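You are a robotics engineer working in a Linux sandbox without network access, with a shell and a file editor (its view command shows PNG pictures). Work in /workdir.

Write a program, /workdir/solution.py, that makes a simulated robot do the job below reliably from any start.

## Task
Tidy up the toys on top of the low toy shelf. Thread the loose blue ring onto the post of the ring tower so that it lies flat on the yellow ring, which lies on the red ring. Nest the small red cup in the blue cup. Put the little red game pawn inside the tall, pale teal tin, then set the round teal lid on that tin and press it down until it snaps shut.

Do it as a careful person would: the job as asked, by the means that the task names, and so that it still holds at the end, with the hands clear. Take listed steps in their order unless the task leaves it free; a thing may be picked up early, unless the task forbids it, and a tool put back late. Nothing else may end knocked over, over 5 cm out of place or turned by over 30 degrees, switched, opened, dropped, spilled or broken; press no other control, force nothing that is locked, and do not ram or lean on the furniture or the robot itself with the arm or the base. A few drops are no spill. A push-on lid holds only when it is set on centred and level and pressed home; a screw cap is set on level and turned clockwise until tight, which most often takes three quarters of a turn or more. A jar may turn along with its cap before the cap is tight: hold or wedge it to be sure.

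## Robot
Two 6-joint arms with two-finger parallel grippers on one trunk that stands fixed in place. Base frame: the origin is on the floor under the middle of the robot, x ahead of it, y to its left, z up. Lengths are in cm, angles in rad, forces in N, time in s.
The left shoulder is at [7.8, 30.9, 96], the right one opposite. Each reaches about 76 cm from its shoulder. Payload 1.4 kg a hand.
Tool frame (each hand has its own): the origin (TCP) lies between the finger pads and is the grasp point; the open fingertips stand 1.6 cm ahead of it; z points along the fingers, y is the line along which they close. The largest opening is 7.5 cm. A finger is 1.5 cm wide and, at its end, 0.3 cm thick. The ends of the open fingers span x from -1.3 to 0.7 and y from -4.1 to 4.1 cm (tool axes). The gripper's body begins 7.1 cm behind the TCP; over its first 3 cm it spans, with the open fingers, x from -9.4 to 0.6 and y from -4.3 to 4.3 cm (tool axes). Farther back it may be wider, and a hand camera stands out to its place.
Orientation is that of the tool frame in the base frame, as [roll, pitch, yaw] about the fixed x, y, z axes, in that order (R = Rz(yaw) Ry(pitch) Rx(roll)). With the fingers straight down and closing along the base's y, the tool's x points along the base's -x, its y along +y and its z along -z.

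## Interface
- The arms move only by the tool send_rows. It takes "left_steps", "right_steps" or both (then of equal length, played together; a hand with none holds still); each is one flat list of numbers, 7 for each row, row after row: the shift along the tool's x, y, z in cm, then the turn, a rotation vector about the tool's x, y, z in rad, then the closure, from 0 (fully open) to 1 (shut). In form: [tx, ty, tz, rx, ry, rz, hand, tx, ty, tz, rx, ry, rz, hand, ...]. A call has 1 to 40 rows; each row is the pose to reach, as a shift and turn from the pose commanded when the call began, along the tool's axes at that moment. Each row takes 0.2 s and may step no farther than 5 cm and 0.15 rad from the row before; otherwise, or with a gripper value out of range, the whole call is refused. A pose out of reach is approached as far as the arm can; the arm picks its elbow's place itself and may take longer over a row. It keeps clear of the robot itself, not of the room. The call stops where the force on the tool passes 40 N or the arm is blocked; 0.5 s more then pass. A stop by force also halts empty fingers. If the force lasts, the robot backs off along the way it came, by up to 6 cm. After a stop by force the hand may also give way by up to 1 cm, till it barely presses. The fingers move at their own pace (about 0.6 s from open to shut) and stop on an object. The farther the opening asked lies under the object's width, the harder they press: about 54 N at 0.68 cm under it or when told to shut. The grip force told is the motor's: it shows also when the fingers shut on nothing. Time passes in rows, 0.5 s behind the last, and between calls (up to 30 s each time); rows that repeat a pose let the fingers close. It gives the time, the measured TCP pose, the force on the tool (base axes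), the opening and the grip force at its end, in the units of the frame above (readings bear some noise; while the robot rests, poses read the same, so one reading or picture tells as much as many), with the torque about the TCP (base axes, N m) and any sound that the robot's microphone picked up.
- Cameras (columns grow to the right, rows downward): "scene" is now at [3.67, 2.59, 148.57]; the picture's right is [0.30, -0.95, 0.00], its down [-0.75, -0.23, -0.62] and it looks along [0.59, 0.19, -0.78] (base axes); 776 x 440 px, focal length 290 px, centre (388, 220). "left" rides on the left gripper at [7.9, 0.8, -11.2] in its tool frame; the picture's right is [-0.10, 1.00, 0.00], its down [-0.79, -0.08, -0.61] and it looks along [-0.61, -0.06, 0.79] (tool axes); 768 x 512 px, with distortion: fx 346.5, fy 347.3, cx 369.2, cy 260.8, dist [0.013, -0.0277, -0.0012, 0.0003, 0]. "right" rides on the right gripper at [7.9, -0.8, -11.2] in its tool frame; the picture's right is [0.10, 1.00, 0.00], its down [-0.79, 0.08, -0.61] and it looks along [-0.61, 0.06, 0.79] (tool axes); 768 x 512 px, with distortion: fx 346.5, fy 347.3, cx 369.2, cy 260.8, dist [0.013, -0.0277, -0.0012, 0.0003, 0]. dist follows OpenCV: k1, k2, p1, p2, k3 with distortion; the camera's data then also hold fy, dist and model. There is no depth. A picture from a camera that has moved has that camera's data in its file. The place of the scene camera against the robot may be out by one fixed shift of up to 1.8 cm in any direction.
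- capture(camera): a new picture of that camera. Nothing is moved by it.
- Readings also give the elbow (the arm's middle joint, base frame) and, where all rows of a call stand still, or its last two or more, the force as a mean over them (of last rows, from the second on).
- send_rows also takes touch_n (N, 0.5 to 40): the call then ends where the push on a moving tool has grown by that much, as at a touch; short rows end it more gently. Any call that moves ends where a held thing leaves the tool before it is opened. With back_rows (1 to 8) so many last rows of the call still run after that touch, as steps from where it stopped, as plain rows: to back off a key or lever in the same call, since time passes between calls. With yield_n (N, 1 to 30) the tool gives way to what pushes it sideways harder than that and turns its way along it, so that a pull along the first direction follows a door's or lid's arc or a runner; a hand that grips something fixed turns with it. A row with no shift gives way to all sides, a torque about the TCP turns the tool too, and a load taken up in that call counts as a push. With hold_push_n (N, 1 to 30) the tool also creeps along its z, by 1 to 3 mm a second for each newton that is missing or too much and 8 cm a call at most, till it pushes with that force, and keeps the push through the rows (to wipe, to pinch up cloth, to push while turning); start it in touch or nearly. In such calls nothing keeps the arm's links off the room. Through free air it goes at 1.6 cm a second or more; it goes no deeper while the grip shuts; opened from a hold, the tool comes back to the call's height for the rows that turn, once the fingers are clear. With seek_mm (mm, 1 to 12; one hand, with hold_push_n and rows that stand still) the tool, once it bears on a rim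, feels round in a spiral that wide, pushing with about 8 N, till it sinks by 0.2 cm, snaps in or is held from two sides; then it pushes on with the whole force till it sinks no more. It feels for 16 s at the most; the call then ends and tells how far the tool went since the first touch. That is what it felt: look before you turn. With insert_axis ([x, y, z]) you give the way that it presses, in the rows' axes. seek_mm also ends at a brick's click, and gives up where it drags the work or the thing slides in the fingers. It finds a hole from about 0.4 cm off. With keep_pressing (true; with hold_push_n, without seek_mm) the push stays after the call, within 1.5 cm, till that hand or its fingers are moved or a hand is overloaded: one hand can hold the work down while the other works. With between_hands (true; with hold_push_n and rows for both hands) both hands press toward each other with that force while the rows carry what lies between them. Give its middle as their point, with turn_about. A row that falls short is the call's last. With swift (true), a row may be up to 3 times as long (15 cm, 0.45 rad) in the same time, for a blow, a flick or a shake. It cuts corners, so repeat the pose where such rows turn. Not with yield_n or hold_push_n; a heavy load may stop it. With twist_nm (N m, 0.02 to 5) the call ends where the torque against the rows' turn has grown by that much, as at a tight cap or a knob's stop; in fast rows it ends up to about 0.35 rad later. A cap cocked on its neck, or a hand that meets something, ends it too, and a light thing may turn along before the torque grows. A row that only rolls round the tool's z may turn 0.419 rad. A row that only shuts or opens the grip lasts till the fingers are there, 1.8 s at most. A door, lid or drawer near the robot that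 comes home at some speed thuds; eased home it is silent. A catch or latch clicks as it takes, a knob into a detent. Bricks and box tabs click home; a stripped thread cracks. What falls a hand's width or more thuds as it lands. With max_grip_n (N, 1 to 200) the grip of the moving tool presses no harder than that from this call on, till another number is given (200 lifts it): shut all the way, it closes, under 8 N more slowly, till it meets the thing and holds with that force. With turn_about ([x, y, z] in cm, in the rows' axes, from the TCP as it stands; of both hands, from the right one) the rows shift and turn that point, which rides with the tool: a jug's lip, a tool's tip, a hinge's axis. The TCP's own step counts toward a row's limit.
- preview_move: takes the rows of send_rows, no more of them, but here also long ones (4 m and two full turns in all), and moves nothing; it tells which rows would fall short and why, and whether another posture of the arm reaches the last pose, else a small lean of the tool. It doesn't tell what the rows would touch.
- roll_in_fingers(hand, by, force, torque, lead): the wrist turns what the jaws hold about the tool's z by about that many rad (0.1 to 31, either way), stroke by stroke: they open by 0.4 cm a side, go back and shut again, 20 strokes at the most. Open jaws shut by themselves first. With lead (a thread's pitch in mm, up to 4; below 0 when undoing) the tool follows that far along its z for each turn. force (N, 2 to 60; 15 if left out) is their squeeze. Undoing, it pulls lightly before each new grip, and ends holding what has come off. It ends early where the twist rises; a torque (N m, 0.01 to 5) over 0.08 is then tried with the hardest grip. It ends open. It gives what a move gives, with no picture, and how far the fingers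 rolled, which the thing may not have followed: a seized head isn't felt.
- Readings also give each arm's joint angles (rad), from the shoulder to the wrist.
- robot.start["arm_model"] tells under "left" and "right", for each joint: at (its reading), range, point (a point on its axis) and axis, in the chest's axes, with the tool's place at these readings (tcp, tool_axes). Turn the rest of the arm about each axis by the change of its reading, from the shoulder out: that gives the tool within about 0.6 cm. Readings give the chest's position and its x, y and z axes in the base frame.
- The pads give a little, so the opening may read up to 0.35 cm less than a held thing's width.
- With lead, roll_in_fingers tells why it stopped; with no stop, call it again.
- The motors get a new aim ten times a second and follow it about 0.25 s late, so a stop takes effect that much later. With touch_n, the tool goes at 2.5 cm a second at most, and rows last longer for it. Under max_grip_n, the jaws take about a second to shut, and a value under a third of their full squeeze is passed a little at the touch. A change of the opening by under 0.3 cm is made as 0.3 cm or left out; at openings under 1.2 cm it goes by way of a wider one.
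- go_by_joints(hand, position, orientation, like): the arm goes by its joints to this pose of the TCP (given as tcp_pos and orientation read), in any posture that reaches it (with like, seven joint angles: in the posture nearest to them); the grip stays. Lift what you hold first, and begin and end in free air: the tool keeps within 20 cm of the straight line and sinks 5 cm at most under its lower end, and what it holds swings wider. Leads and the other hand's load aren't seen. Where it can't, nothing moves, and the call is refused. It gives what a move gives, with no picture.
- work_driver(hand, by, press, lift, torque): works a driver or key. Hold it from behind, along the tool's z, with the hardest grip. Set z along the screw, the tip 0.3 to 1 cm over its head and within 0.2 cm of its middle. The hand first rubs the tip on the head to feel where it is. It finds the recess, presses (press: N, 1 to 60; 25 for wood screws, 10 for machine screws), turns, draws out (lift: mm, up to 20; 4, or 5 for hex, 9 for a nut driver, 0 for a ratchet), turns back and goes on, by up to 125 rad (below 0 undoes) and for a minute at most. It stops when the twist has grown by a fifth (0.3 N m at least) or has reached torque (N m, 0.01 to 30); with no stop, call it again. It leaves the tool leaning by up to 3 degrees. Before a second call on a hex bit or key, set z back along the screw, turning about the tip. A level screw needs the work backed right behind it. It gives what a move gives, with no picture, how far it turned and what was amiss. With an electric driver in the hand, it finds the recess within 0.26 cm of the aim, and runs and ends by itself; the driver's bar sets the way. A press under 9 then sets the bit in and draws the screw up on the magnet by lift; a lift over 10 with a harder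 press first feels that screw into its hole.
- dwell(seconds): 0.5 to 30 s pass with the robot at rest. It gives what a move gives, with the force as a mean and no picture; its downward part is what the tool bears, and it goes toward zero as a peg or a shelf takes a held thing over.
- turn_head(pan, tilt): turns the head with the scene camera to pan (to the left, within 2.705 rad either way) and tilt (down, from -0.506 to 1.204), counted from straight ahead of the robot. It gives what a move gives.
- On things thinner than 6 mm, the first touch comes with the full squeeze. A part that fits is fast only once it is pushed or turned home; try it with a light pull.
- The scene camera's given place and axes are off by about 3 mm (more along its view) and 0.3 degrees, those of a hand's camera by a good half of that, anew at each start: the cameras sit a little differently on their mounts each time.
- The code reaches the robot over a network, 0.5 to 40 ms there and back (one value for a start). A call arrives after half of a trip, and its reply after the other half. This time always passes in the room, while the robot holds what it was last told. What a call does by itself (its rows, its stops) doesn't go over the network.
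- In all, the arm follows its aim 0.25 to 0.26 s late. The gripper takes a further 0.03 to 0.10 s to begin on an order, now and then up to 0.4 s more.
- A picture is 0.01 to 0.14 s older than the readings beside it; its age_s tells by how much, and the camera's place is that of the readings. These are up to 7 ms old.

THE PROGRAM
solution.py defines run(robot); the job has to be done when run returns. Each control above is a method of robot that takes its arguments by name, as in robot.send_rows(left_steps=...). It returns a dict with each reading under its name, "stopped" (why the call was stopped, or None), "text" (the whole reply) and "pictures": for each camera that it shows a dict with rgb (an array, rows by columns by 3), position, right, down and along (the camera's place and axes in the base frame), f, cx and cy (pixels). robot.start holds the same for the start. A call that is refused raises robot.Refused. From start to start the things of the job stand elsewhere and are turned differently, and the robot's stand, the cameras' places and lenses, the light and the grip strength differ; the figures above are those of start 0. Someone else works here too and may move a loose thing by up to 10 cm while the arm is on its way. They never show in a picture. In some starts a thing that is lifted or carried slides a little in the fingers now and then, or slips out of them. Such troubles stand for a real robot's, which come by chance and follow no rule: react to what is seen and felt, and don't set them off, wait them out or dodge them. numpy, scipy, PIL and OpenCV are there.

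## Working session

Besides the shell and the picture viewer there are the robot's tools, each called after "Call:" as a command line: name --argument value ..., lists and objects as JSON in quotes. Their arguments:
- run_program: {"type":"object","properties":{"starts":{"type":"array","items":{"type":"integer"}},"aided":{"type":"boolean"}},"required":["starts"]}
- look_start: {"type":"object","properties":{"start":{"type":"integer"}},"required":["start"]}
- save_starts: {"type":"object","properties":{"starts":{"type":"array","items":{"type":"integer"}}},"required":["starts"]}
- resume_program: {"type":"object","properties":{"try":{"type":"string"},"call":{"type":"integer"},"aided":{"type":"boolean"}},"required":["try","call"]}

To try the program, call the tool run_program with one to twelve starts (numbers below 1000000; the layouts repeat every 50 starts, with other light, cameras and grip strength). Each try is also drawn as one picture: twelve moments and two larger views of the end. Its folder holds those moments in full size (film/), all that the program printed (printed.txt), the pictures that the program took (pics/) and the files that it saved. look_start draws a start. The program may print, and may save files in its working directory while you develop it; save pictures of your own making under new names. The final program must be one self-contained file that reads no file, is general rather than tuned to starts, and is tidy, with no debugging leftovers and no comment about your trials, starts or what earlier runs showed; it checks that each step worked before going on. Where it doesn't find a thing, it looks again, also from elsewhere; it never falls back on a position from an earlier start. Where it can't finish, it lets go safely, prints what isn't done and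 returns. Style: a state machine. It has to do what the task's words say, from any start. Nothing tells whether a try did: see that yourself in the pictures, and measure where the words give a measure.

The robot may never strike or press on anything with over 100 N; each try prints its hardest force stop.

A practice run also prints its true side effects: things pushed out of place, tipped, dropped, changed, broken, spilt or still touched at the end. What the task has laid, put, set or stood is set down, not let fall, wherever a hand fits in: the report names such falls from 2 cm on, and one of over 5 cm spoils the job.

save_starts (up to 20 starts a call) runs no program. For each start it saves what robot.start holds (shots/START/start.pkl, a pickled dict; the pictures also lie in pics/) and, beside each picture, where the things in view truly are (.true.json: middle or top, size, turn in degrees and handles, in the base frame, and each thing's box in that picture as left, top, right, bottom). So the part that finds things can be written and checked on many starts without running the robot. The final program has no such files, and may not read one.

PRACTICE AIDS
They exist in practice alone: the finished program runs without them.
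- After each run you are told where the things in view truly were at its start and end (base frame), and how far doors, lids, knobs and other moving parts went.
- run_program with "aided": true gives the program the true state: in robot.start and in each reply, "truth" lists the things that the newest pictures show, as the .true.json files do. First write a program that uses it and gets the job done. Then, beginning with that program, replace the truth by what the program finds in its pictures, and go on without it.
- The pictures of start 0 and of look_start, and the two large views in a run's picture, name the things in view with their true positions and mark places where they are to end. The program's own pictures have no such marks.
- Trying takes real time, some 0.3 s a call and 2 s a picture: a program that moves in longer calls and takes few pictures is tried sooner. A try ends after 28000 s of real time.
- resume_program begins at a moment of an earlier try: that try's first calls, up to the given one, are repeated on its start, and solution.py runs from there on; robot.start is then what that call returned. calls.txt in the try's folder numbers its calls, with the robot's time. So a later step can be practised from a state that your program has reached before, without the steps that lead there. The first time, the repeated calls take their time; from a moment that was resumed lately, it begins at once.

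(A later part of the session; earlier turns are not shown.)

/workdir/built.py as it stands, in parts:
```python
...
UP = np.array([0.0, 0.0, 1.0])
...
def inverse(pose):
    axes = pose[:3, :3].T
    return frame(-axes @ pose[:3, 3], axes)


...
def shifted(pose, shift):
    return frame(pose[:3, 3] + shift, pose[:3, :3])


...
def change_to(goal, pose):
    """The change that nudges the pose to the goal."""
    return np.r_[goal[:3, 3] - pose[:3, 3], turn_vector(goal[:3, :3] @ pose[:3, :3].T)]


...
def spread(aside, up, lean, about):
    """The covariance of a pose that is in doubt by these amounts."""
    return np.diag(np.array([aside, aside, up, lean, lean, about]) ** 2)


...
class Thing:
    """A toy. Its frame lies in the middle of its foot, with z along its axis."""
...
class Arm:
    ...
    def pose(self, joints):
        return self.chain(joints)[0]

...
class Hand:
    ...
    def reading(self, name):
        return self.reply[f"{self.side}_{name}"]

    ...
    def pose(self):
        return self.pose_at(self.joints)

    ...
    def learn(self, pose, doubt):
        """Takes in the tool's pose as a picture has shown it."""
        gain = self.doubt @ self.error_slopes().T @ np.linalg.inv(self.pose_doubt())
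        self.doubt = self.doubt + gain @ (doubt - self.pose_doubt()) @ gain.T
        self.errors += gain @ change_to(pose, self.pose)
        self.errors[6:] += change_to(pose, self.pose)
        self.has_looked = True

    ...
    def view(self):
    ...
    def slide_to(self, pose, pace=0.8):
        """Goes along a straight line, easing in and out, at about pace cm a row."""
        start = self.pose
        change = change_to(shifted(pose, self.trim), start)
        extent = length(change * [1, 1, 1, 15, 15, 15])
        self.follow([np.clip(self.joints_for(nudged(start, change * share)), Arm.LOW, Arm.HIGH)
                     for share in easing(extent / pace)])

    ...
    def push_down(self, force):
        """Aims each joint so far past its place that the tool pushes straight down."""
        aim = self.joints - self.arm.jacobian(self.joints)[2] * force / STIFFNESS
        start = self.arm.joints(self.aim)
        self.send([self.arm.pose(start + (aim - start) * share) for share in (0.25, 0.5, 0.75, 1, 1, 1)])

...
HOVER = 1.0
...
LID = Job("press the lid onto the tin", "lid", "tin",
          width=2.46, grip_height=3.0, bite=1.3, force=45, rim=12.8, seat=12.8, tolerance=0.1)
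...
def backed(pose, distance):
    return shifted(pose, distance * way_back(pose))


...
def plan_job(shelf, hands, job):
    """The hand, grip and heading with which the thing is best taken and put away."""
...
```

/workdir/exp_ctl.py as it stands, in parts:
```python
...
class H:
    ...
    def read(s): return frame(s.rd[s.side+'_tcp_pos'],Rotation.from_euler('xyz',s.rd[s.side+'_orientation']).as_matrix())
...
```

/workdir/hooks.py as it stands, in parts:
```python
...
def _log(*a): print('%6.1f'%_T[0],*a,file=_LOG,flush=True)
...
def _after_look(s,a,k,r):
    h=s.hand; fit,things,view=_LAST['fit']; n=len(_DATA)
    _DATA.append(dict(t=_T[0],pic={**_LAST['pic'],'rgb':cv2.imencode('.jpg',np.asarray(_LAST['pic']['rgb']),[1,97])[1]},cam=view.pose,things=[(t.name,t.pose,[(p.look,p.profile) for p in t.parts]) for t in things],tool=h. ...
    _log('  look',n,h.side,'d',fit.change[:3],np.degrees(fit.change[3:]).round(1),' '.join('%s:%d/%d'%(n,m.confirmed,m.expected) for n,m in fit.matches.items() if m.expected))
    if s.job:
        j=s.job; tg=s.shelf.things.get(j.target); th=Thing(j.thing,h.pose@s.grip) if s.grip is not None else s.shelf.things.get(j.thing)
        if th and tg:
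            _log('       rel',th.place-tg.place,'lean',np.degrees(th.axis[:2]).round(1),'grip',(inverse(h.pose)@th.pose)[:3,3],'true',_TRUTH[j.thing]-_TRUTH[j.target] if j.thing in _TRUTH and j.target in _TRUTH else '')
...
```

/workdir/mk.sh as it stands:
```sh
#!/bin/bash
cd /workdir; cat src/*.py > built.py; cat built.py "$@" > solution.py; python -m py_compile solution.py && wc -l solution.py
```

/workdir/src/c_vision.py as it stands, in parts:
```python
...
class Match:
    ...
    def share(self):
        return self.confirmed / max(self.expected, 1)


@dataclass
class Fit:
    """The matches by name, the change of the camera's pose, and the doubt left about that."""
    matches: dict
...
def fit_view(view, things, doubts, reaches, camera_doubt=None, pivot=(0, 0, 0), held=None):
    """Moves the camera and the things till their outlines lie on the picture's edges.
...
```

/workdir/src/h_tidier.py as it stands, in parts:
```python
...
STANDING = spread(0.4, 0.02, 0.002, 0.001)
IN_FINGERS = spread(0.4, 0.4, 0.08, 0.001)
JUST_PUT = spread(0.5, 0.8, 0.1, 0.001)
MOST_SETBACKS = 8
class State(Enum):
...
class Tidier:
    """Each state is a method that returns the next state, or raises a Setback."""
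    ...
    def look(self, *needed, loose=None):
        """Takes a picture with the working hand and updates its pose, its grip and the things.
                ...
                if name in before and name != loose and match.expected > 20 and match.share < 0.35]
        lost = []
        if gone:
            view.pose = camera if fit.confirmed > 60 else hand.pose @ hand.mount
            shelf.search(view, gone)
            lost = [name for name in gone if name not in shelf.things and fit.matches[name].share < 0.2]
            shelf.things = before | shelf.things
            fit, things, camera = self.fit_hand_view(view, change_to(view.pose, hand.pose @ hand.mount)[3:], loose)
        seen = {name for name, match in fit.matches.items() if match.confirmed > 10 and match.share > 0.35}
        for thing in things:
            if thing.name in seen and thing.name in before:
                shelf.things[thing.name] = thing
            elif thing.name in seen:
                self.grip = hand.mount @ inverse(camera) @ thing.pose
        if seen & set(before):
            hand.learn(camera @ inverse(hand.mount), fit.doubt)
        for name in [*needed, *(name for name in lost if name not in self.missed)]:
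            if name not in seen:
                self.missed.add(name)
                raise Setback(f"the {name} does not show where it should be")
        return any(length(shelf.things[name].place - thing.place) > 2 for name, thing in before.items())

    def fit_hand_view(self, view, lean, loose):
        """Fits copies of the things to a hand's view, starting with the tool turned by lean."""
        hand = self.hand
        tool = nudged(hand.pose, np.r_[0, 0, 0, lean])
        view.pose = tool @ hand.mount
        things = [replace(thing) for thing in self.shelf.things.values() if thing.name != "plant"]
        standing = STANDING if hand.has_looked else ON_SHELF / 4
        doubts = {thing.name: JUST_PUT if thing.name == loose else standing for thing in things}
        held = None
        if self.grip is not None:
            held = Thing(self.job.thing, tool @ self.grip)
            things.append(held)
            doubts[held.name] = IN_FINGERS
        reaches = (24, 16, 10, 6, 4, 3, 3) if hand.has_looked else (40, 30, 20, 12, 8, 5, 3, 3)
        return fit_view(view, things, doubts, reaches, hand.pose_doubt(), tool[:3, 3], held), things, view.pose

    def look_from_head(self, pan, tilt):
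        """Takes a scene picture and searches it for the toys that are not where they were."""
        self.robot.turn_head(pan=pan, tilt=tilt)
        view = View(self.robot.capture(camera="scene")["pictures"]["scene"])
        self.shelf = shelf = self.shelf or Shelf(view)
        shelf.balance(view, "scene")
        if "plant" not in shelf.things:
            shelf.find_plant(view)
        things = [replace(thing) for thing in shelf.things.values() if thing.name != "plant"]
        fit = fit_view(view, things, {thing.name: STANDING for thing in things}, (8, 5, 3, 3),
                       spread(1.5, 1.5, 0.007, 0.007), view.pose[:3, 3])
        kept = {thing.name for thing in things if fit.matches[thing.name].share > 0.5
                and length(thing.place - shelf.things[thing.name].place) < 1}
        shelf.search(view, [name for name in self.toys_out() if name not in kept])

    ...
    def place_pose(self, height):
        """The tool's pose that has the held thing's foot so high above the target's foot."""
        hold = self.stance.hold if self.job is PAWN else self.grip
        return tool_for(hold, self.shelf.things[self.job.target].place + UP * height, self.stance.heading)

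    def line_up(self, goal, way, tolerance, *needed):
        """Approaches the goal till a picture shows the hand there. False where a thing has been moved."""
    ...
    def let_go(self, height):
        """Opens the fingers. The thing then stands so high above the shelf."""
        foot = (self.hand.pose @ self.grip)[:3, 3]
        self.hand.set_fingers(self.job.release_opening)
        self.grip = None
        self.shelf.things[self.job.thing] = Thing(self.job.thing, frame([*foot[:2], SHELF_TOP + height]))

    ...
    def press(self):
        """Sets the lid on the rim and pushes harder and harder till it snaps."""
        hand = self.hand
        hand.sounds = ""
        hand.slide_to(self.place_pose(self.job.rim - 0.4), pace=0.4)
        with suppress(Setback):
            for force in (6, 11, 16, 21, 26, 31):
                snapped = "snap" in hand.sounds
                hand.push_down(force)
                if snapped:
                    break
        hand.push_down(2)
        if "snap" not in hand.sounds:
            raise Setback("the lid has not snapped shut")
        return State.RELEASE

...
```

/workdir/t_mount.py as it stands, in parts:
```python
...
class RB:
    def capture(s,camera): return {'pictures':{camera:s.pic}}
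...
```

View /workdir/v/ov.png

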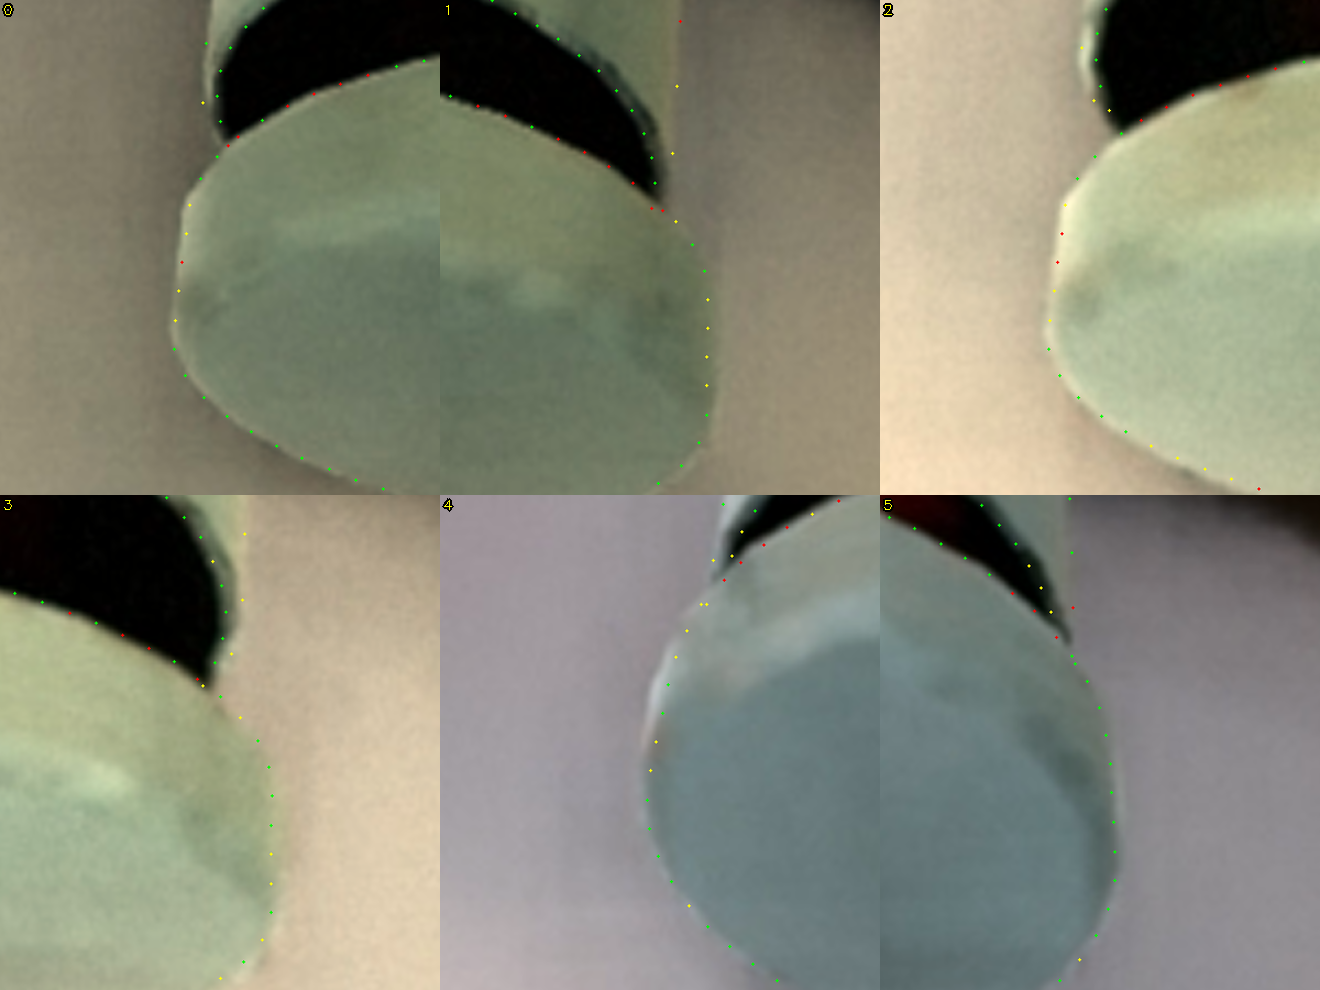

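```bash
cd /workdir; python - <<'E'
p='src/h_tidier.py'; s=open(p).read()
s=s.replace('''IN_FINGERS = spread(0.4, 0.4, 0.08, 0.001)
''','''HELD_FAST = spread(0.04, 0.04, 0.006, 0.001)
SLID = spread(0.4, 0.4, 0.08, 0.001)
''')
s=s.replace('''        seen = {name for name, match in fit.matches.items() if match.confirmed > 10 and match.share > 0.35}
        for thing in things:
            if thing.name in seen and thing.name in before:
                shelf.things[thing.name] = thing
            elif thing.name in seen:
                self.grip = hand.mount @ inverse(camera) @ thing.pose
        if seen & set(before):
            hand.learn(camera @ inverse(hand.mount), fit.doubt)
''','''        seen = {name for name, match in fit.matches.items() if match.is_fair}
        shelf.things.update({thing.name: thing for thing in things if thing.name in seen})
        if seen:
            hand.learn(camera @ inverse(hand.mount), fit.doubt)
        view.pose = hand.pose @ hand.mount
        if self.grip is not None and self.fit_grip(view):
            seen.add(self.job.thing)
''')
s=s.replace('''            things.append(held)
            doubts[held.name] = IN_FINGERS
''','''            things.append(held)
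''')
s=s.replace('''    def look_from_head(self''','''    def fit_grip(self, view):
        """Refines how the thing sits in the fingers, or finds it anew where it has slid."""
        outcomes = []
        for doubt, reaches, trust in ((HELD_FAST, (5, 4, 3), 1.0), (SLID, (24, 16, 10, 6, 4, 3, 3), 0.8)):
            held = Thing(self.job.thing, self.hand.pose @ self.grip)
            fit = fit_view(view, [held, *self.shelf.things.values()], {held.name: doubt}, reaches)
            outcomes.append((trust * fit.confirmed, fit.matches[held.name], held))
        _, match, held = max(outcomes, key=lambda outcome: outcome[0])
        if match.is_fair:
            self.grip = inverse(self.hand.pose) @ held.pose
        return match.is_fair

    def look_from_head(self''')
a=s.index("        with suppress(Setback):"); b=s.index('''        hand.push_down(2)''')
s=s[:a]+'''        with suppress(Setback):
            for force in (7, 15, 26):
                if "snap" not in hand.sounds:
                    hand.push_down(force)
'''+s[b:]
open(p,'w').write(s)
p='src/c_vision.py'; s=open(p).read()
s=s.replace('''        return self.confirmed / max(self.expected, 1)
''','''        return self.confirmed / max(self.expected, 1)

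    @property
    def is_fair(self):
        return self.confirmed > 10 and self.share > 0.35
''')
open(p,'w').write(s)
p='hooks.py'; s=open(p).read()
s=s.replace("    h=s.hand; fit,things,view=_LAST['fit']; n=len(_DATA)\n","    h=s.hand; fit,things,view=_LAST['fit']; n=len(_DATA)\n    if s.grip is not None: things=things[:-1]+[Thing(s.job.thing,view.pose@inverse(h.mount)@s.grip)]\n")
s=s.replace("gain=s.shelf.gains[h.side]","mount=h.mount,gain=s.shelf.gains[h.side]")
open(p,'w').write(s)
E
cat > e8.py <<'E'

def _tr(s,tag):
    s.robot.capture(camera='scene'); s.robot.capture(camera=s.hand.side)
    d=_TRUTH['lid']-_TRUTH['tin']; h=s.stance.heading; c,n=np.cos(h),np.sin(h)
    print(tag,'along %.2f across %.2f z %.1f tilt %.0f'%(d[0]*c+d[1]*n,-d[0]*n+d[1]*c,d[2],d[3]),'tin',_TRUTH['tin'],'F',s.hand.reading('ft_force'),s.hand.sounds)
def _choose(s):
    if 'tried' in _LAST and s.grip is None: return State.DONE
    if s.grip is not None: return State.CARRY
    s.job=LID; s.plan=plan_job(s.shelf,s.hands,LID); s.hand=s.plan.hand; return State.REACH
def _lower(s):
    hand,job=s.hand,s.job; _LAST['tried']=1
    ang=s.stance.heading+int(abs(s.robot.start['right_tcp_pos'][0])*100)%4*np.pi/2
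    for off in (0.8,0.6,0.45,0.3,0.15,0):
        o=off*np.array([np.cos(ang),np.sin(ang),0])
        try: s.line_up(lambda: shifted(s.place_pose(job.rim+HOVER+.3),o),UP,0.2,'lid')
        except Setback as e: print(e)
        hand.sounds=''
        hand.slide_to(shifted(s.place_pose(job.rim-0.4),o),pace=0.4); _tr(s,'off %.2f set'%off)
        with suppress(Setback):
            for force in (7,15,26):
                if 'snap' not in hand.sounds: hand.push_down(force)
        hand.push_down(2); _tr(s,'   pushed to %d'%force)
        if 'snap' in hand.sounds: s.let_go(12.8); hand.slide_to(backed(hand.pose,6)); return State.DONE
        hand.slide_to(shifted(hand.pose,4*UP)); s.look()
    return State.DONE
Tidier.choose=_choose; Tidier.lower=_lower
E
./mk.sh hooks.py e8.py
```

```text
1471 solution.py
```

Call:
run_program --starts '[8,17,12,13,16,5]' --aided true

```text
start 8: the program crashed; ended at 128 s after 93 calls; force stops 0; side effects: tea caddy was pushed out of place; tea caddy lid is still touched; picture: runs/014_start8/film.png
truly, at the start (base frame, cm): tower ring middle [39.1, 22.0, 70.9], turned -60.0 degrees; tower ring middle [50.7, 22.0, 74.3], turned 180.0 degrees; stacking cup middle [51.8, 7.6, 72.0], turned 157.0 degrees; stacking cup top [40.6, -14.8, 70.5], turned 38.0 degrees; game pawn middle [38.6, -25.3, 72.1], turned 27.0 degrees; tea caddy middle [58.4, -3.8, 76.4], turned -102.0 degrees; stacking cup middle [40.6, -14.8, 72.1], turned 38.0 degrees; tower ring middle [50.7, 22.0, 72.5], turned 180.0 degrees; ring tower middle [50.7, 22.0, 76.0], turned 180.0 degrees; tea caddy lid middle [53.7, -22.0, 71.7], turned 180.0 degrees
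truly, at the end (base frame, cm): tower ring middle [39.1, 22.0, 70.9], turned -60.0 degrees; tower ring middle [50.7, 22.0, 74.3], turned 180.0 degrees; stacking cup middle [51.8, 7.6, 72.0], turned 157.0 degrees; stacking cup top [40.6, -14.8, 70.5], turned 38.0 degrees; game pawn middle [38.6, -25.3, 72.1], turned 27.0 degrees; tea caddy middle [17.4, -39.3, 95.7], turned -148.0 degrees; tea caddy lid middle [20.5, -41.1, 103.0], turned 109.0 degrees; leafy plant middle [45.3, 54.8, 85.2], turned 180.0 degrees
off 0.80 set along -0.68 across 0.17 z 12.8 tilt 0 tin [58.4 -3.8 70.   0. ] F [-0.7, -0.9, 2.8] 
   pushed to 26 along -0.24 across 0.27 z 12.8 tilt 0 tin [58.5 -3.8 70.   0. ] F [-2.4, -1.7, 0.8] 
off 0.60 set along -0.43 across 0.32 z 12.8 tilt 0 tin [58.5 -3.8 70.   0. ] F [-4.5, -1.4, 1.8] 
   pushed to 26 along -0.05 across 0.22 z 12.8 tilt 0 tin [58.6 -3.7 70.   0. ] F [2.6, 1.1, 3.7] 
off 0.45 set along -0.46 across 0.22 z 12.8 tilt 0 tin [58.6 -3.7 70.   0. ] F [-5.9, -2.3, 1.3] 
   pushed to 26 along 0.10 across -0.02 z 12.8 tilt 0 tin [58.6 -3.5 70.   0. ] F [4.0, 2.0, 3.2] 
LOWER: the tin does not show where it should be
Traceback (most recent call last):
  File "solution.py", line 1442, in run
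    try: _run(_Robot(robot))
         ~~~~^^^^^^^^^^^^^^^
  File "solution.py", line 1383, in run
    Tidier(robot).run()
    ~~~~~~~~~~~~~~~~~^^
  File "solution.py", line 1086, in run
    state = getattr(self, state.name.lower())()
  File "solution.py", line 1409, in g
    try: r=f(self,*a,**k)
           ~^^^^^^^^^^^^^
  File "solution.py", line 1302, in carry
    self.stance = self.planner.place_stance(self.job, self.grip)
                  ~~~~~~~~~~~~~~~~~~~~~~~~~^^^^^^^^^^^^^^^^^^^^^
  File "solution.py", line 964, in place_stance
    target, best = self.shelf.things[job.target], Stance(-np.inf)
                   ~~~~~~~~~~~~~~~~~^^^^^^^^^^^^
KeyError: 'tin'

start 17: the program ran to its end; ended at 143 s after 116 calls; force stops 0; side effects: none; picture: runs/014_start17/film.png
truly, at the start (base frame, cm): tower ring middle [42.6, 11.9, 70.9], turned 165.0 degrees; tower ring middle [56.1, 27.0, 74.3], turned 180.0 degrees; stacking cup middle [56.9, 13.5, 72.0], turned 13.0 degrees; stacking cup top [44.1, -1.3, 70.5], turned -16.0 degrees; game pawn middle [41.6, -15.4, 72.1], turned -39.0 degrees; tea caddy middle [62.7, -0.4, 76.4], turned 3.0 degrees; stacking cup middle [44.1, -1.3, 72.1], turned -16.0 degrees; leafy plant middle [50.3, 59.8, 85.2], turned 180.0 degrees
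truly, at the end (base frame, cm): tower ring middle [42.6, 11.9, 70.9], turned 165.0 degrees; tower ring middle [56.1, 27.0, 74.3], turned 180.0 degrees; stacking cup middle [56.9, 13.5, 72.0], turned 13.0 degrees; stacking cup top [44.1, -1.3, 70.5], turned -16.0 degrees; game pawn middle [41.6, -15.4, 72.1], turned -39.0 degrees; tea caddy middle [63.7, -0.1, 76.4], turned 5.0 degrees; tea caddy lid middle [63.7, -0.1, 84.5], turned -167.0 degrees; stacking cup middle [44.1, -1.3, 72.1], turned -16.0 degrees; tower ring middle [56.1, 27.0, 72.5], turned 180.0 degrees; ring tower middle [56.1, 27.0, 76.0], turned 180.0 degrees; crayon picture of flowers middle [69.1, 13.0, 128.0], turned -90.0 degrees
off 0.80 set along 0.94 across 0.08 z 12.8 tilt 0 tin [62.8 -0.6 70.   0. ] F [5.1, 1.9, 0.3] 
   pushed to 26 along 1.43 across 0.16 z 12.8 tilt 0 tin [62.8 -0.6 70.   0. ] F [3.5, 1.8, 2.7] 
off 0.60 set along 0.72 across 0.08 z 12.7 tilt 1 tin [62.8 -0.6 70.   0. ] F [1.2, 1.0, 2.0] 
   pushed to 26 along 1.03 across 0.03 z 12.7 tilt 1 tin [62.9 -0.5 70.   0. ] F [5.4, 2.5, 2.6] 
off 0.45 set along 0.76 across -0.05 z 12.8 tilt 0 tin [62.9 -0.5 70.   0. ] F [1.1, 1.2, 1.8] 
   pushed to 15 along 0.98 across -0.05 z 12.8 tilt 0 tin [63.  -0.5 70.   0. ] F [4.0, 3.7, 2.6] 
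off 0.30 set along 0.63 across 0.13 z 12.7 tilt 2 tin [63.  -0.5 70.   0. ] F [0.5, 0.9, 2.9] 
   pushed to 15 along 0.90 across 0.21 z 12.8 tilt 0 tin [63.1 -0.5 70.   0. ] F [2.3, 1.0, 2.4] 
off 0.15 set along 0.22 across -0.00 z 12.9 tilt 1 tin [63.2 -0.3 70.   1. ] F [-1.2, 0.8, 2.7] 
   pushed to 26 along 0.00 across 0.00 z 12.8 tilt 0 tin [63.7 -0.1 70.   0. ] F [-0.1, -0.6, 2.0] snap
NOT done: thread the blue ring onto the post
NOT done: nest the red cup in the blue cup
NOT done: put the pawn in the tin
NOT done: press the lid onto the tin

start 12: the program ran to its end; ended at 138 s after 111 calls; force stops 0; side effects: none; picture: runs/014_start12/film.png
truly, at the start (base frame, cm): tower ring middle [43.4, 16.6, 70.9], turned 16.0 degrees; tower ring middle [56.2, 27.0, 74.3], turned -180.0 degrees; stacking cup middle [65.3, 13.9, 72.0], turned 162.0 degrees; stacking cup top [44.9, 5.3, 70.5], turned 130.0 degrees; game pawn middle [44.4, -11.3, 72.1], turned -132.0 degrees; tea caddy middle [63.4, 1.5, 76.4], turned 99.0 degrees; leafy plant middle [50.3, 59.8, 85.2], turned 180.0 degrees; stacking cup middle [44.9, 5.3, 72.1], turned 130.0 degrees
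truly, at the end (base frame, cm): tower ring middle [43.4, 16.6, 70.9], turned 16.0 degrees; tower ring middle [56.2, 27.0, 74.3], turned -180.0 degrees; stacking cup middle [65.3, 13.9, 72.0], turned 162.0 degrees; stacking cup top [44.9, 5.3, 70.5], turned 130.0 degrees; game pawn middle [44.4, -11.3, 72.1], turned -132.0 degrees; tea caddy middle [64.1, 2.0, 76.4], turned 97.0 degrees; tea caddy lid middle [64.1, 2.0, 84.5], turned -164.0 degrees; stacking cup middle [44.9, 5.3, 72.1], turned 130.0 degrees; tower ring middle [56.2, 27.0, 72.5], turned -180.0 degrees; ring tower middle [56.2, 27.0, 76.0], turned -180.0 degrees; crayon picture of flowers middle [69.1, 13.0, 128.0], turned -90.0 degrees
the hand does not come into line with the lid
off 0.80 set along 0.30 across 0.98 z 12.8 tilt 0 tin [63.4  1.5 70.   0. ] F [7.1, 4.8, 0.9] 
   pushed to 15 along 0.43 across 1.02 z 12.8 tilt 0 tin [63.5  1.5 70.   0. ] F [2.0, 0.7, 1.8] 
off 0.60 set along 0.24 across 0.66 z 12.8 tilt 0 tin [63.5  1.6 70.   0. ] F [7.0, 5.1, 0.5] 
   pushed to 26 along 0.47 across 0.66 z 12.8 tilt 0 tin [63.6  1.6 70.   0. ] F [6.3, 2.4, 2.7] 
off 0.45 set along 0.01 across 0.45 z 12.8 tilt 1 tin [63.6  1.7 70.   0. ] F [5.7, 3.7, 0.2] 
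   pushed to 15 along 0.24 across 0.44 z 12.8 tilt 0 tin [63.7  1.7 70.   0. ] F [0.9, 0.6, 2.6] 
off 0.30 set along -0.22 across 0.23 z 12.9 tilt 1 tin [63.7  1.8 70.   0. ] F [-2.0, -0.2, 1.2] 
   pushed to 15 along 0.05 across 0.31 z 12.9 tilt 1 tin [64.   1.9 70.   0. ] F [-0.1, -0.2, 2.5] 
off 0.15 set along 0.01 across 0.22 z 12.8 tilt 0 tin [64.1  2.  70.   0. ] F [-6.9, -2.1, 0.0] 
   pushed to 26 along 0.00 across 0.00 z 12.8 tilt 0 tin [64.1  2.  70.   0. ] F [-8.6, -4.4, 1.0] snap
NOT done: thread the blue ring onto the post
NOT done: nest the red cup in the blue cup
NOT done: put the pawn in the tin
NOT done: press the lid onto the tin

start 13: the program ran to its end; ended at 146 s after 122 calls; force stops 0; side effects: none; picture: runs/014_start13/film.png
truly, at the start (base frame, cm): tower ring middle [45.0, 2.1, 70.9], turned 15.0 degrees; tower ring middle [48.0, 14.0, 74.3], turned 180.0 degrees; stacking cup middle [57.3, 0.2, 72.0], turned -112.0 degrees; stacking cup top [39.5, -8.3, 70.5], turned 8.0 degrees; game pawn middle [38.7, -32.6, 72.1], turned 31.0 degrees; tea caddy middle [55.4, -13.2, 76.4], turned 38.0 degrees; stacking cup middle [39.5, -8.3, 72.1], turned 8.0 degrees; leafy plant middle [45.3, 49.8, 85.2], turned 180.0 degrees; tower ring middle [48.0, 14.0, 72.5], turned 180.0 degrees; ring tower middle [48.0, 14.0, 76.0], turned 180.0 degrees; tea caddy lid middle [51.0, -30.0, 71.7], turned 180.0 degrees
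truly, at the end (base frame, cm): tower ring middle [45.0, 2.1, 70.9], turned 15.0 degrees; tower ring middle [48.0, 14.0, 74.3], turned 180.0 degrees; stacking cup middle [57.3, 0.2, 72.0], turned -112.0 degrees; stacking cup top [39.5, -8.3, 70.5], turned 8.0 degrees; game pawn middle [38.7, -32.6, 72.1], turned 31.0 degrees; tea caddy middle [55.6, -13.1, 76.4], turned 38.0 degrees; tea caddy lid middle [55.6, -13.1, 84.5], turned -161.0 degrees; stacking cup middle [39.5, -8.3, 72.1], turned 8.0 degrees; tower ring middle [48.0, 14.0, 72.5], turned 180.0 degrees; ring tower middle [48.0, 14.0, 76.0], turned 180.0 degrees; leafy plant middle [45.3, 49.8, 85.2], turned 180.0 degrees; crayon picture of flowers middle [64.1, 3.0, 128.0], turned -90.0 degrees
off 0.80 set along -0.21 across -0.98 z 12.8 tilt 0 tin [ 55.4 -13.2  70.    0. ] F [-6.4, -2.2, 1.1] 
   pushed to 26 along -0.21 across -0.98 z 12.8 tilt 0 tin [ 55.4 -13.2  70.    0. ] F [0.7, 0.1, 5.1] 
off 0.60 set along -0.22 across -0.67 z 12.8 tilt 0 tin [ 55.4 -13.2  70.    0. ] F [6.2, 1.6, 3.9] 
   pushed to 26 along -0.22 across -0.67 z 12.8 tilt 0 tin [ 55.4 -13.2  70.    0. ] F [0.7, -0.1, 4.0] 
off 0.45 set along -0.06 across -0.51 z 12.8 tilt 0 tin [ 55.5 -13.2  70.    0. ] F [3.6, 1.1, 4.3] 
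   pushed to 26 along -0.06 across -0.51 z 12.8 tilt 0 tin [ 55.5 -13.2  70.    0. ] F [3.3, 1.0, 3.2] 
off 0.30 set along 0.07 across -0.44 z 12.8 tilt 0 tin [ 55.5 -13.2  70.    0. ] F [5.6, 1.0, 6.1] 
   pushed to 26 along 0.07 across -0.44 z 12.8 tilt 0 tin [ 55.5 -13.2  70.    0. ] F [4.1, 0.4, 5.5] 
off 0.15 set along 0.22 across -0.28 z 12.8 tilt 0 tin [ 55.5 -13.2  70.    0. ] F [3.3, 0.8, 4.1] 
   pushed to 26 along 0.22 across -0.28 z 12.8 tilt 0 tin [ 55.5 -13.2  70.    0. ] F [6.2, 1.0, 6.2] 
off 0.00 set along 0.03 across 0.10 z 12.9 tilt 0 tin [ 55.6 -13.2  70.    0. ] F [4.1, 1.1, 4.2] 
   pushed to 26 along 0.00 across 0.00 z 12.8 tilt 0 tin [ 55.6 -13.1  70.    0. ] F [2.4, 0.4, 3.3] snap
NOT done: thread the blue ring onto the post
NOT done: nest the red cup in the blue cup
NOT done: put the pawn in the tin
NOT done: press the lid onto the tin

start 16: the program ran to its end; ended at 141 s after 115 calls; force stops 0; side effects: none; picture: runs/014_start16/film.png
truly, at the start (base frame, cm): tower ring middle [36.4, 3.7, 70.9], turned -106.0 degrees; tower ring middle [48.0, 14.8, 74.3], turned 180.0 degrees; stacking cup middle [59.2, 1.7, 72.0], turned -164.0 degrees; stacking cup top [43.3, -5.7, 70.5], turned -160.0 degrees; game pawn middle [45.2, -20.1, 72.1], turned 122.0 degrees; tea caddy middle [55.3, -11.3, 76.4], turned -64.0 degrees; stacking cup middle [43.3, -5.7, 72.1], turned -160.0 degrees; tower ring middle [48.0, 14.8, 72.5], turned 180.0 degrees; ring tower middle [48.0, 14.8, 76.0], turned 180.0 degrees; tea caddy lid middle [51.0, -29.2, 71.7], turned 180.0 degrees
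truly, at the end (base frame, cm): tower ring middle [36.4, 3.7, 70.9], turned -106.0 degrees; tower ring middle [48.0, 14.8, 74.3], turned 180.0 degrees; stacking cup middle [59.2, 1.7, 72.0], turned -164.0 degrees; stacking cup top [43.3, -5.7, 70.5], turned -160.0 degrees; game pawn middle [45.2, -20.1, 72.1], turned 122.0 degrees; tea caddy middle [55.5, -11.3, 76.4], turned -64.0 degrees; tea caddy lid middle [55.5, -11.3, 84.5], turned -160.0 degrees; stacking cup middle [43.3, -5.7, 72.1], turned -160.0 degrees; tower ring middle [48.0, 14.8, 72.5], turned 180.0 degrees; ring tower middle [48.0, 14.8, 76.0], turned 180.0 degrees; leafy plant middle [45.3, 49.8, 85.2], turned 180.0 degrees; crayon picture of flowers middle [64.1, 3.0, 128.0], turned -90.0 degrees
off 0.80 set along -1.02 across -0.15 z 12.8 tilt 0 tin [ 55.3 -11.3  70.    0. ] F [0.7, 0.0, 2.6] 
   pushed to 26 along -0.89 across -0.09 z 12.8 tilt 0 tin [ 55.3 -11.3  70.    0. ] F [-7.3, -2.1, 0.9] 
off 0.60 set along -0.73 across 0.06 z 12.8 tilt 0 tin [ 55.3 -11.3  70.    0. ] F [2.6, 2.4, 6.1] 
   pushed to 26 along -0.82 across 0.09 z 12.8 tilt 0 tin [ 55.4 -11.3  70.    0. ] F [2.3, 1.9, 5.7] 
off 0.45 set along -0.67 across -0.07 z 12.8 tilt 0 tin [ 55.4 -11.3  70.    0. ] F [1.5, 1.3, 3.9] 
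   pushed to 26 along -0.54 across -0.01 z 12.8 tilt 0 tin [ 55.4 -11.3  70.    0. ] F [0.3, 0.2, 4.2] 
off 0.30 set along -0.35 across -0.08 z 12.8 tilt 0 tin [ 55.4 -11.3  70.    0. ] F [-0.1, 0.1, 2.1] 
   pushed to 26 along -0.32 across 0.01 z 12.8 tilt 0 tin [ 55.5 -11.3  70.    0. ] F [-3.6, -1.8, 3.8] 
off 0.15 set along -0.44 across -0.05 z 12.9 tilt 1 tin [ 55.5 -11.3  70.    0. ] F [1.7, 0.4, 2.3] 
   pushed to 26 along -0.48 across -0.14 z 12.8 tilt 0 tin [ 55.5 -11.2  70.    0. ] F [-4.8, -1.7, 0.8] 
off 0.00 set along 0.00 across 0.00 z 12.9 tilt 0 tin [ 55.5 -11.3  70.    0. ] F [-2.8, -0.7, 1.5] 
   pushed to 26 along 0.00 across 0.00 z 12.8 tilt 0 tin [ 55.5 -11.3  70.    0. ] F [-5.2, -2.0, 0.8] snap
NOT done: thread the blue ring onto the post
NOT done: nest the red cup in the blue cup
NOT done: put the pawn in the tin
NOT done: press the lid onto the tin

start 5: the program ran to its end; ended at 127 s after 104 calls; force stops 0; side effects: none; picture: runs/014_start5/film.png
truly, at the start (base frame, cm): tower ring middle [57.5, 9.1, 70.9], turned 16.0 degrees; tower ring middle [61.7, 22.0, 74.3], turned 180.0 degrees; stacking cup middle [67.5, 4.4, 72.0], turned 69.0 degrees; stacking cup top [45.4, 5.5, 70.5], turned -92.0 degrees; game pawn middle [47.1, -16.5, 72.1], turned 76.0 degrees; tea caddy middle [62.7, -7.8, 76.4], turned -140.0 degrees; leafy plant middle [55.3, 54.8, 85.2], turned 180.0 degrees; stacking cup middle [45.4, 5.5, 72.1], turned -92.0 degrees
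truly, at the end (base frame, cm): tower ring middle [57.5, 9.1, 70.9], turned 16.0 degrees; tower ring middle [61.7, 22.0, 74.3], turned 180.0 degrees; stacking cup middle [67.5, 4.4, 72.0], turned 69.0 degrees; stacking cup top [45.4, 5.5, 70.5], turned -92.0 degrees; game pawn middle [47.1, -16.5, 72.1], turned 76.0 degrees; tea caddy middle [63.1, -7.9, 76.4], turned -140.0 degrees; tea caddy lid middle [63.1, -7.9, 84.5], turned -167.0 degrees; stacking cup middle [45.4, 5.5, 72.1], turned -92.0 degrees; tower ring middle [61.7, 22.0, 72.5], turned 180.0 degrees; ring tower middle [61.7, 22.0, 76.0], turned 180.0 degrees; crayon picture of flowers middle [74.1, 8.0, 128.0], turned -90.0 degrees
off 0.80 set along -0.73 across 0.06 z 12.8 tilt 0 tin [62.7 -7.8 70.   0. ] F [2.5, 0.6, 3.5] 
   pushed to 26 along -0.28 across 0.11 z 12.8 tilt 0 tin [62.8 -7.8 70.   0. ] F [-2.8, -0.9, 1.1] 
off 0.60 set along -0.63 across 0.03 z 12.7 tilt 2 tin [62.8 -7.8 70.   0. ] F [-0.7, 0.2, 1.5] 
   pushed to 26 along -0.28 across 0.11 z 12.8 tilt 0 tin [62.9 -7.8 70.   0. ] F [5.7, 3.1, 3.9] 
off 0.45 set along -0.48 across -0.14 z 12.8 tilt 1 tin [62.9 -7.8 70.   0. ] F [1.2, 0.5, 1.2] 
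   pushed to 26 along -0.20 across -0.24 z 12.8 tilt 0 tin [63.  -7.7 70.   0. ] F [0.1, 0.6, 2.4] 
off 0.30 set along -0.26 across -0.12 z 12.7 tilt 1 tin [63.  -7.8 70.   0. ] F [-5.1, -1.8, 1.2] 
   pushed to 26 along 0.15 across -0.16 z 12.8 tilt 0 tin [63.1 -7.7 70.   0. ] F [-5.1, -1.3, 1.1] 
off 0.15 set along 0.09 across -0.04 z 12.9 tilt 0 tin [63.1 -7.9 70.   0. ] F [-4.5, -1.7, 2.3] 
   pushed to 26 along 0.09 across -0.04 z 12.8 tilt 0 tin [63.1 -7.9 70.   0. ] F [-3.4, -1.1, 2.6] snap
NOT done: thread the blue ring onto the post
NOT done: nest the red cup in the blue cup
NOT done: put the pawn in the tin
NOT done: press the lid onto the tin
```

```bash
cd /workdir; grep -n -E "!|push" runs/014_start8/log.txt | tail -9 | cut -c1-200; cat > e9.py <<'E'

def _tr(s,tag):
    s.robot.capture(camera=s.hand.side)
    d=_TRUTH['lid']-_TRUTH['tin']; h=s.stance.heading; c,n=np.cos(h),np.sin(h); Q=np.array([[c,n,0],[-n,c,0],[0,0,1]])
    _LAST.setdefault('p0',(s.hand.pose,_TRUTH['tin'].copy())); p0,t0=_LAST['p0']; ch=change_to(s.hand.pose,p0)
    _log('@%-8s'%tag,'lid',(Q@d[:3]).round(2),'tilt %.0f'%d[3],'tin',(Q@(_TRUTH['tin']-t0)[:3]).round(2),_TRUTH['tin'][3],'tcp',(Q@ch[:3]).round(2),np.degrees(Q@ch[3:]).round(1),'F',(Q@s.hand.reading('ft_force')).round(1),s.hand.sounds)
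def _choose(s):
    if 'tried' in _LAST: return State.DONE
    s.job=LID; s.plan=plan_job(s.shelf,s.hands,LID); s.hand=s.plan.hand; return State.REACH
def _lower(s):
    hand,job=s.hand,s.job; _LAST['tried']=1
    ang=s.stance.heading+np.pi/2
    for off in (0.7,-0.7):
        o=off*np.array([np.cos(ang),np.sin(ang),0])
        try: s.line_up(lambda: shifted(s.place_pose(job.rim+HOVER),o),UP,0.2,'lid')
        except Setback as e: print(e)
        hand.sounds=''; _LAST.pop('p0',None); _tr(s,'hover')
        hand.slide_to(shifted(s.place_pose(job.rim-0.4),o),pace=0.4); _tr(s,'set')
        try:
            for force in (4,7,10,13,16,19,22): hand.push_down(force); _tr(s,force)
        except Setback: _tr(s,'blocked')
        hand.push_down(2); _tr(s,'eased')
        hand.slide_to(shifted(hand.pose,4*UP)); s.look()
    return State.DONE
Tidier.choose=_choose; Tidier.lower=_lower
E
./mk.sh hooks.py e9.py
```

```text
73:  93.4    ! send_rows stopped in row 6 (right hand): the arm was blocked; the commanded pose is now the measured one {}
74:  94.1     push (26,) [58.71 -3.16 85.79] F [-3.4, -2.6, -0.4] 
75:  95.9     push (2,) [58.66 -3.09 85.74] F [2.6, 1.1, 3.7] 
84: 104.7     push (7,) [58.37 -3.39 85.77] F [-0.8, 0.0, 6.0] 
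85: 106.4     push (15,) [58.21 -3.36 85.51] F [-1.8, -0.2, 15.7] 
86: 108.6    ! send_rows stopped in row 6 (right hand): the arm was blocked; the commanded pose is now the measured one {}
87: 109.4    ! go_by_joints None {'heard': 'snap'}
88: 109.4     push (26,) [58.89 -3.11 85.87] F [6.4, 3.7, 1.0] 
89: 111.1     push (2,) [58.87 -3.16 85.82] F [4.0, 2.0, 3.2] 
1470 solution.py
```

Call:
run_program --starts '[17,16]' --aided true

```text
start 17: the program ran to its end; ended at 103 s after 81 calls; force stops 0; side effects: tea caddy lid is still touched; picture: runs/015_start17/film.png
truly, at the start (base frame, cm): tower ring middle [42.6, 11.9, 70.9], turned 165.0 degrees; tower ring middle [56.1, 27.0, 74.3], turned 180.0 degrees; stacking cup middle [56.9, 13.5, 72.0], turned 13.0 degrees; stacking cup top [44.1, -1.3, 70.5], turned -16.0 degrees; game pawn middle [41.6, -15.4, 72.1], turned -39.0 degrees; tea caddy middle [62.7, -0.4, 76.4], turned 3.0 degrees; stacking cup middle [44.1, -1.3, 72.1], turned -16.0 degrees; leafy plant middle [50.3, 59.8, 85.2], turned 180.0 degrees
truly, at the end (base frame, cm): tower ring middle [42.6, 11.9, 70.9], turned 165.0 degrees; tower ring middle [56.1, 27.0, 74.3], turned 180.0 degrees; stacking cup middle [56.9, 13.5, 72.0], turned 13.0 degrees; stacking cup top [44.1, -1.3, 70.5], turned -16.0 degrees; game pawn middle [41.6, -15.4, 72.1], turned -39.0 degrees; tea caddy middle [62.9, -0.3, 76.4], turned 3.0 degrees; tea caddy lid middle [63.5, -0.9, 87.8], turned -167.0 degrees; stacking cup middle [44.1, -1.3, 72.1], turned -16.0 degrees; tower ring middle [56.1, 27.0, 72.5], turned 180.0 degrees; ring tower middle [56.1, 27.0, 76.0], turned 180.0 degrees; crayon picture of flowers middle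 [69.1, 13.0, 128.0], turned -90.0 degrees
NOT done: thread the blue ring onto the post
NOT done: nest the red cup in the blue cup
NOT done: put the pawn in the tin
NOT done: press the lid onto the tin

start 16: the program ran to its end; ended at 109 s after 87 calls; force stops 0; side effects: tea caddy lid is still touched; picture: runs/015_start16/film.png
truly, at the start (base frame, cm): tower ring middle [36.4, 3.7, 70.9], turned -106.0 degrees; tower ring middle [48.0, 14.8, 74.3], turned 180.0 degrees; stacking cup middle [59.2, 1.7, 72.0], turned -164.0 degrees; stacking cup top [43.3, -5.7, 70.5], turned -160.0 degrees; game pawn middle [45.2, -20.1, 72.1], turned 122.0 degrees; tea caddy middle [55.3, -11.3, 76.4], turned -64.0 degrees; stacking cup middle [43.3, -5.7, 72.1], turned -160.0 degrees; tower ring middle [48.0, 14.8, 72.5], turned 180.0 degrees; ring tower middle [48.0, 14.8, 76.0], turned 180.0 degrees; tea caddy lid middle [51.0, -29.2, 71.7], turned 180.0 degrees
truly, at the end (base frame, cm): tower ring middle [36.4, 3.7, 70.9], turned -106.0 degrees; tower ring middle [48.0, 14.8, 74.3], turned 180.0 degrees; stacking cup middle [59.2, 1.7, 72.0], turned -164.0 degrees; stacking cup top [43.3, -5.7, 70.5], turned -160.0 degrees; game pawn middle [45.2, -20.1, 72.1], turned 122.0 degrees; tea caddy middle [55.4, -11.3, 76.4], turned -64.0 degrees; tea caddy lid middle [55.6, -12.0, 88.3], turned -160.0 degrees; stacking cup middle [43.3, -5.7, 72.1], turned -160.0 degrees; tower ring middle [48.0, 14.8, 72.5], turned 180.0 degrees; ring tower middle [48.0, 14.8, 76.0], turned 180.0 degrees; leafy plant middle [45.3, 49.8, 85.2], turned 180.0 degrees; crayon picture of flowers middle [64.1, 3.0, 128.0], turned -90.0 degrees
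NOT done: thread the blue ring onto the post
NOT done: nest the red cup in the blue cup
NOT done: put the pawn in the tin
NOT done: press the lid onto the tin
```

```bash
cd /workdir; grep -h "@" runs/015_*/log.txt | sed 's/  */ /g'
```

```text
 64.2 @hover lid [-0.26 0.74 13.8 ] tilt 0 tin [0. 0. 0.] 0.0 tcp [0. 0. 0.] [0. 0. 0.] F [ 3.7 -1.1 1.5] 
 66.1 @set lid [-0.13 0.8 12.8 ] tilt 0 tin [0. 0. 0.] 0.0 tcp [ 0.2 -0. -0.9] [-0. -0.4 0.1] F [-1.2 0.5 2.1] 
 67.9 @4 lid [-0.13 0.8 12.8 ] tilt 0 tin [0. 0. 0.] 0.0 tcp [ 0.14 -0. -1.02] [-0. -0.3 0.1] F [4.4 0.3 5.5] 
 69.6 @7 lid [-0.13 0.8 12.8 ] tilt 0 tin [0. 0. 0.] 0.0 tcp [ 0.15 0.05 -0.99] [-0. -0.4 0.1] F [-0.9 -0.1 6.7] 
 71.4 @10 lid [-0.03 0.76 12.8 ] tilt 0 tin [0. 0. 0.] 0.0 tcp [ 0.13 0.05 -1.04] [-0. -0.3 0.1] F [ 1.1 -0.3 11.3] 
 73.1 @13 lid [-0.03 0.76 12.8 ] tilt 0 tin [0. 0. 0.] 0.0 tcp [ 0.14 0.02 -1.04] [-0.1 -0.4 0.1] F [ 0.7 0.2 13.9] 
 74.9 @16 lid [-0.03 0.76 12.8 ] tilt 0 tin [0. 0. 0.] 0.0 tcp [ 0.13 0.02 -1.09] [-0.1 -0.4 0.1] F [-6.2 -0.5 16.1] 
 76.6 @19 lid [-0.03 0.76 12.8 ] tilt 0 tin [0. 0. 0.] 0.0 tcp [ 0.13 0.01 -1.13] [-0.1 -0.6 0.1] F [-5.1 -0.1 19.1] 
 78.4 @22 lid [-0.03 0.76 12.8 ] tilt 0 tin [ 0.09 -0.04 0. ] 0.0 tcp [ 0.1 -0.02 -1.21] [-0.3 -0.6 0.1] F [-3.1 -0.2 21.2] 
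 80.1 @eased lid [-0.03 0.76 12.8 ] tilt 0 tin [ 0.09 -0.04 0. ] 0.0 tcp [ 0.32 0.07 -0.93] [-0.3 -1.2 -0. ] F [-9.9 -1.4 -0.6] 
 90.8 @hover lid [-0.15 -0.69 14.1 ] tilt 0 tin [0. 0. 0.] 0.0 tcp [0. 0. 0.] [0. 0. 0.] F [4.8 0. 0.3] 
 92.9 @set lid [-0.15 -0.69 12.8 ] tilt 0 tin [0. 0. 0.] 0.0 tcp [ 0.05 -0.03 -1.32] [-0.1 -0.3 -0.1] F [3.9 0.7 4.8] 
 94.6 @4 lid [-0.15 -0.69 12.8 ] tilt 0 tin [0. 0. 0.] 0.0 tcp [ 0.02 0.06 -1.28] [-0.2 -0.3 0. ] F [3.4 0.6 5.1] 
 96.4 @7 lid [-0.15 -0.69 12.8 ] tilt 0 tin [0. 0. 0.] 0.0 tcp [ 0. 0.06 -1.36] [-0.2 -0.3 0. ] F [-0.1 0.6 6.3] 
 98.1 @10 lid [-0.15 -0.69 12.8 ] tilt 0 tin [0. 0. 0.] 0.0 tcp [ 0.02 0.16 -1.33] [-0.2 -0.5 0.1] F [-2. -0.1 10. ] 
 99.9 @13 lid [-0.15 -0.69 12.8 ] tilt 0 tin [0. 0. 0.] 0.0 tcp [-0.05 0.23 -1.46] [-0.3 -0.5 0.3] F [-3.2 -0.5 12.3] 
 101.6 @16 lid [-0.06 -0.73 12.8 ] tilt 0 tin [0. 0. 0.] 0.0 tcp [-0. 0.23 -1.45] [-0.3 -0.6 0.3] F [-0.1 0.3 16.4] 
 103.4 @19 lid [-0.06 -0.73 12.8 ] tilt 0 tin [0. 0. 0.] 0.0 tcp [-0.05 0.2 -1.48] [-0.4 -0.6 0.3] F [-2.2 -0.9 19.6] 
 105.1 @22 lid [-0.06 -0.73 12.8 ] tilt 0 tin [0. 0. 0.] 0.0 tcp [-0.07 0.23 -1.6 ] [-0.3 -0.8 0.3] F [-5.5 -0.3 20.2] 
 106.9 @eased lid [-0.06 -0.73 12.8 ] tilt 0 tin [0. 0. 0.] 0.0 tcp [ 0.17 0.23 -1.28] [-0.3 -1.6 0.2] F [ 0.3 -0.2 2.6] 
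 63.3 @hover lid [-0.08 0.72 13.9 ] tilt 1 tin [0. 0. 0.] 0.0 tcp [0. 0. 0.] [0. 0. 0.] F [0.9 0.1 1.4] 
 65.3 @set lid [ 0.14 0.71 12.8 ] tilt 0 tin [0. 0. 0.] 0.0 tcp [ 0.21 0.11 -1.3 ] [ 0. -0.7 -0. ] F [-4.4 -1.1 1.6] 
 67.1 @4 lid [ 0.23 0.67 12.8 ] tilt 0 tin [0. 0. 0.] 0.0 tcp [ 0.23 0.11 -1.34] [ 0. -0.9 -0. ] F [-0.1 -0.8 4.4] 
 68.8 @7 lid [ 0.23 0.67 12.8 ] tilt 0 tin [0. 0. 0.] 0.0 tcp [ 0.2 0.11 -1.52] [ 0. -0.7 -0. ] F [-1.3 0.3 8.3] 
 70.6 @10 lid [ 0.23 0.67 12.8 ] tilt 0 tin [0. 0. 0.] 0.0 tcp [ 0.25 0.02 -1.58] [ 0.1 -1.1 -0.1] F [ 3.1 0.2 10.9] 
 72.3 @13 lid [ 0.14 0.71 12.8 ] tilt 0 tin [ 0.09 -0.05 0. ] 0.0 tcp [ 0.24 0.02 -1.78] [ 0.1 -1.3 -0.1] F [ 1.5 -1.1 16. ] 
 75.3 @blocked lid [ 0.36 0.71 12.8 ] tilt 0 tin [ 0.09 -0.05 0. ] 0.0 tcp [ 0.5 -0.14 -1.16] [ 0.1 -2.6 -0.3] F [-1.7 -0.5 -1.2] 
 77.1 @eased lid [ 0.36 0.71 12.8 ] tilt 0 tin [ 0.09 -0.05 0. ] 0.0 tcp [ 0.51 -0.13 -1.28] [ 0.1 -2.6 -0.3] F [2.7 0.5 1.9] 
 87.7 @hover lid [-0.14 -0.71 13.5 ] tilt 3 tin [0. 0. 0.] 0.0 tcp [0. 0. 0.] [0. 0. 0.] F [-6.2 -0.2 0.1] 
 89.6 @set lid [ 0.17 -0.76 12.8 ] tilt 2 tin [0. 0. 0.] 0.0 tcp [ 0.28 0. -0.83] [ 0. -1.1 0. ] F [1.7 0.4 2.3] 
 91.3 @4 lid [ 0.26 -0.81 12.8 ] tilt 0 tin [0.13 0.04 0. ] 1.0 tcp [ 0.4 0.1 -1.1] [-0.1 -1.6 0. ] F [-4.5 -0.6 2.3] 
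 93.0 @7 lid [ 0.26 -0.81 12.8 ] tilt 0 tin [0.13 0.04 0. ] 1.0 tcp [ 0.36 0.22 -1.27] [-0.1 -1.6 0.2] F [ 3.4 -0.6 7. ] 
 94.8 @10 lid [ 0.26 -0.81 12.8 ] tilt 0 tin [0.13 0.04 0. ] 0.0 tcp [ 0.3 0.09 -1.46] [-0.1 -1.7 0.1] F [-3.9 -0.2 10.4] 
 96.5 @13 lid [ 0.26 -0.81 12.8 ] tilt 0 tin [0.13 0.04 0. ] 0.0 tcp [ 0.32 0.09 -1.55] [-0.1 -1.8 0.1] F [-2.5 0. 14. ] 
 99.5 @blocked lid [ 0.4 -0.76 12.8 ] tilt 0 tin [0.13 0.04 0. ] 0.0 tcp [ 0.53 0.08 -0.99] [-0.2 -2.8 0.2] F [-4.6 0. -0.2] 
 101.3 @eased lid [ 0.4 -0.76 12.8 ] tilt 0 tin [0.13 0.04 0. ] 0.0 tcp [ 0.58 0.08 -1.1 ] [-0.2 -2.9 0.2] F [-0.8 0.3 1.9] 
```

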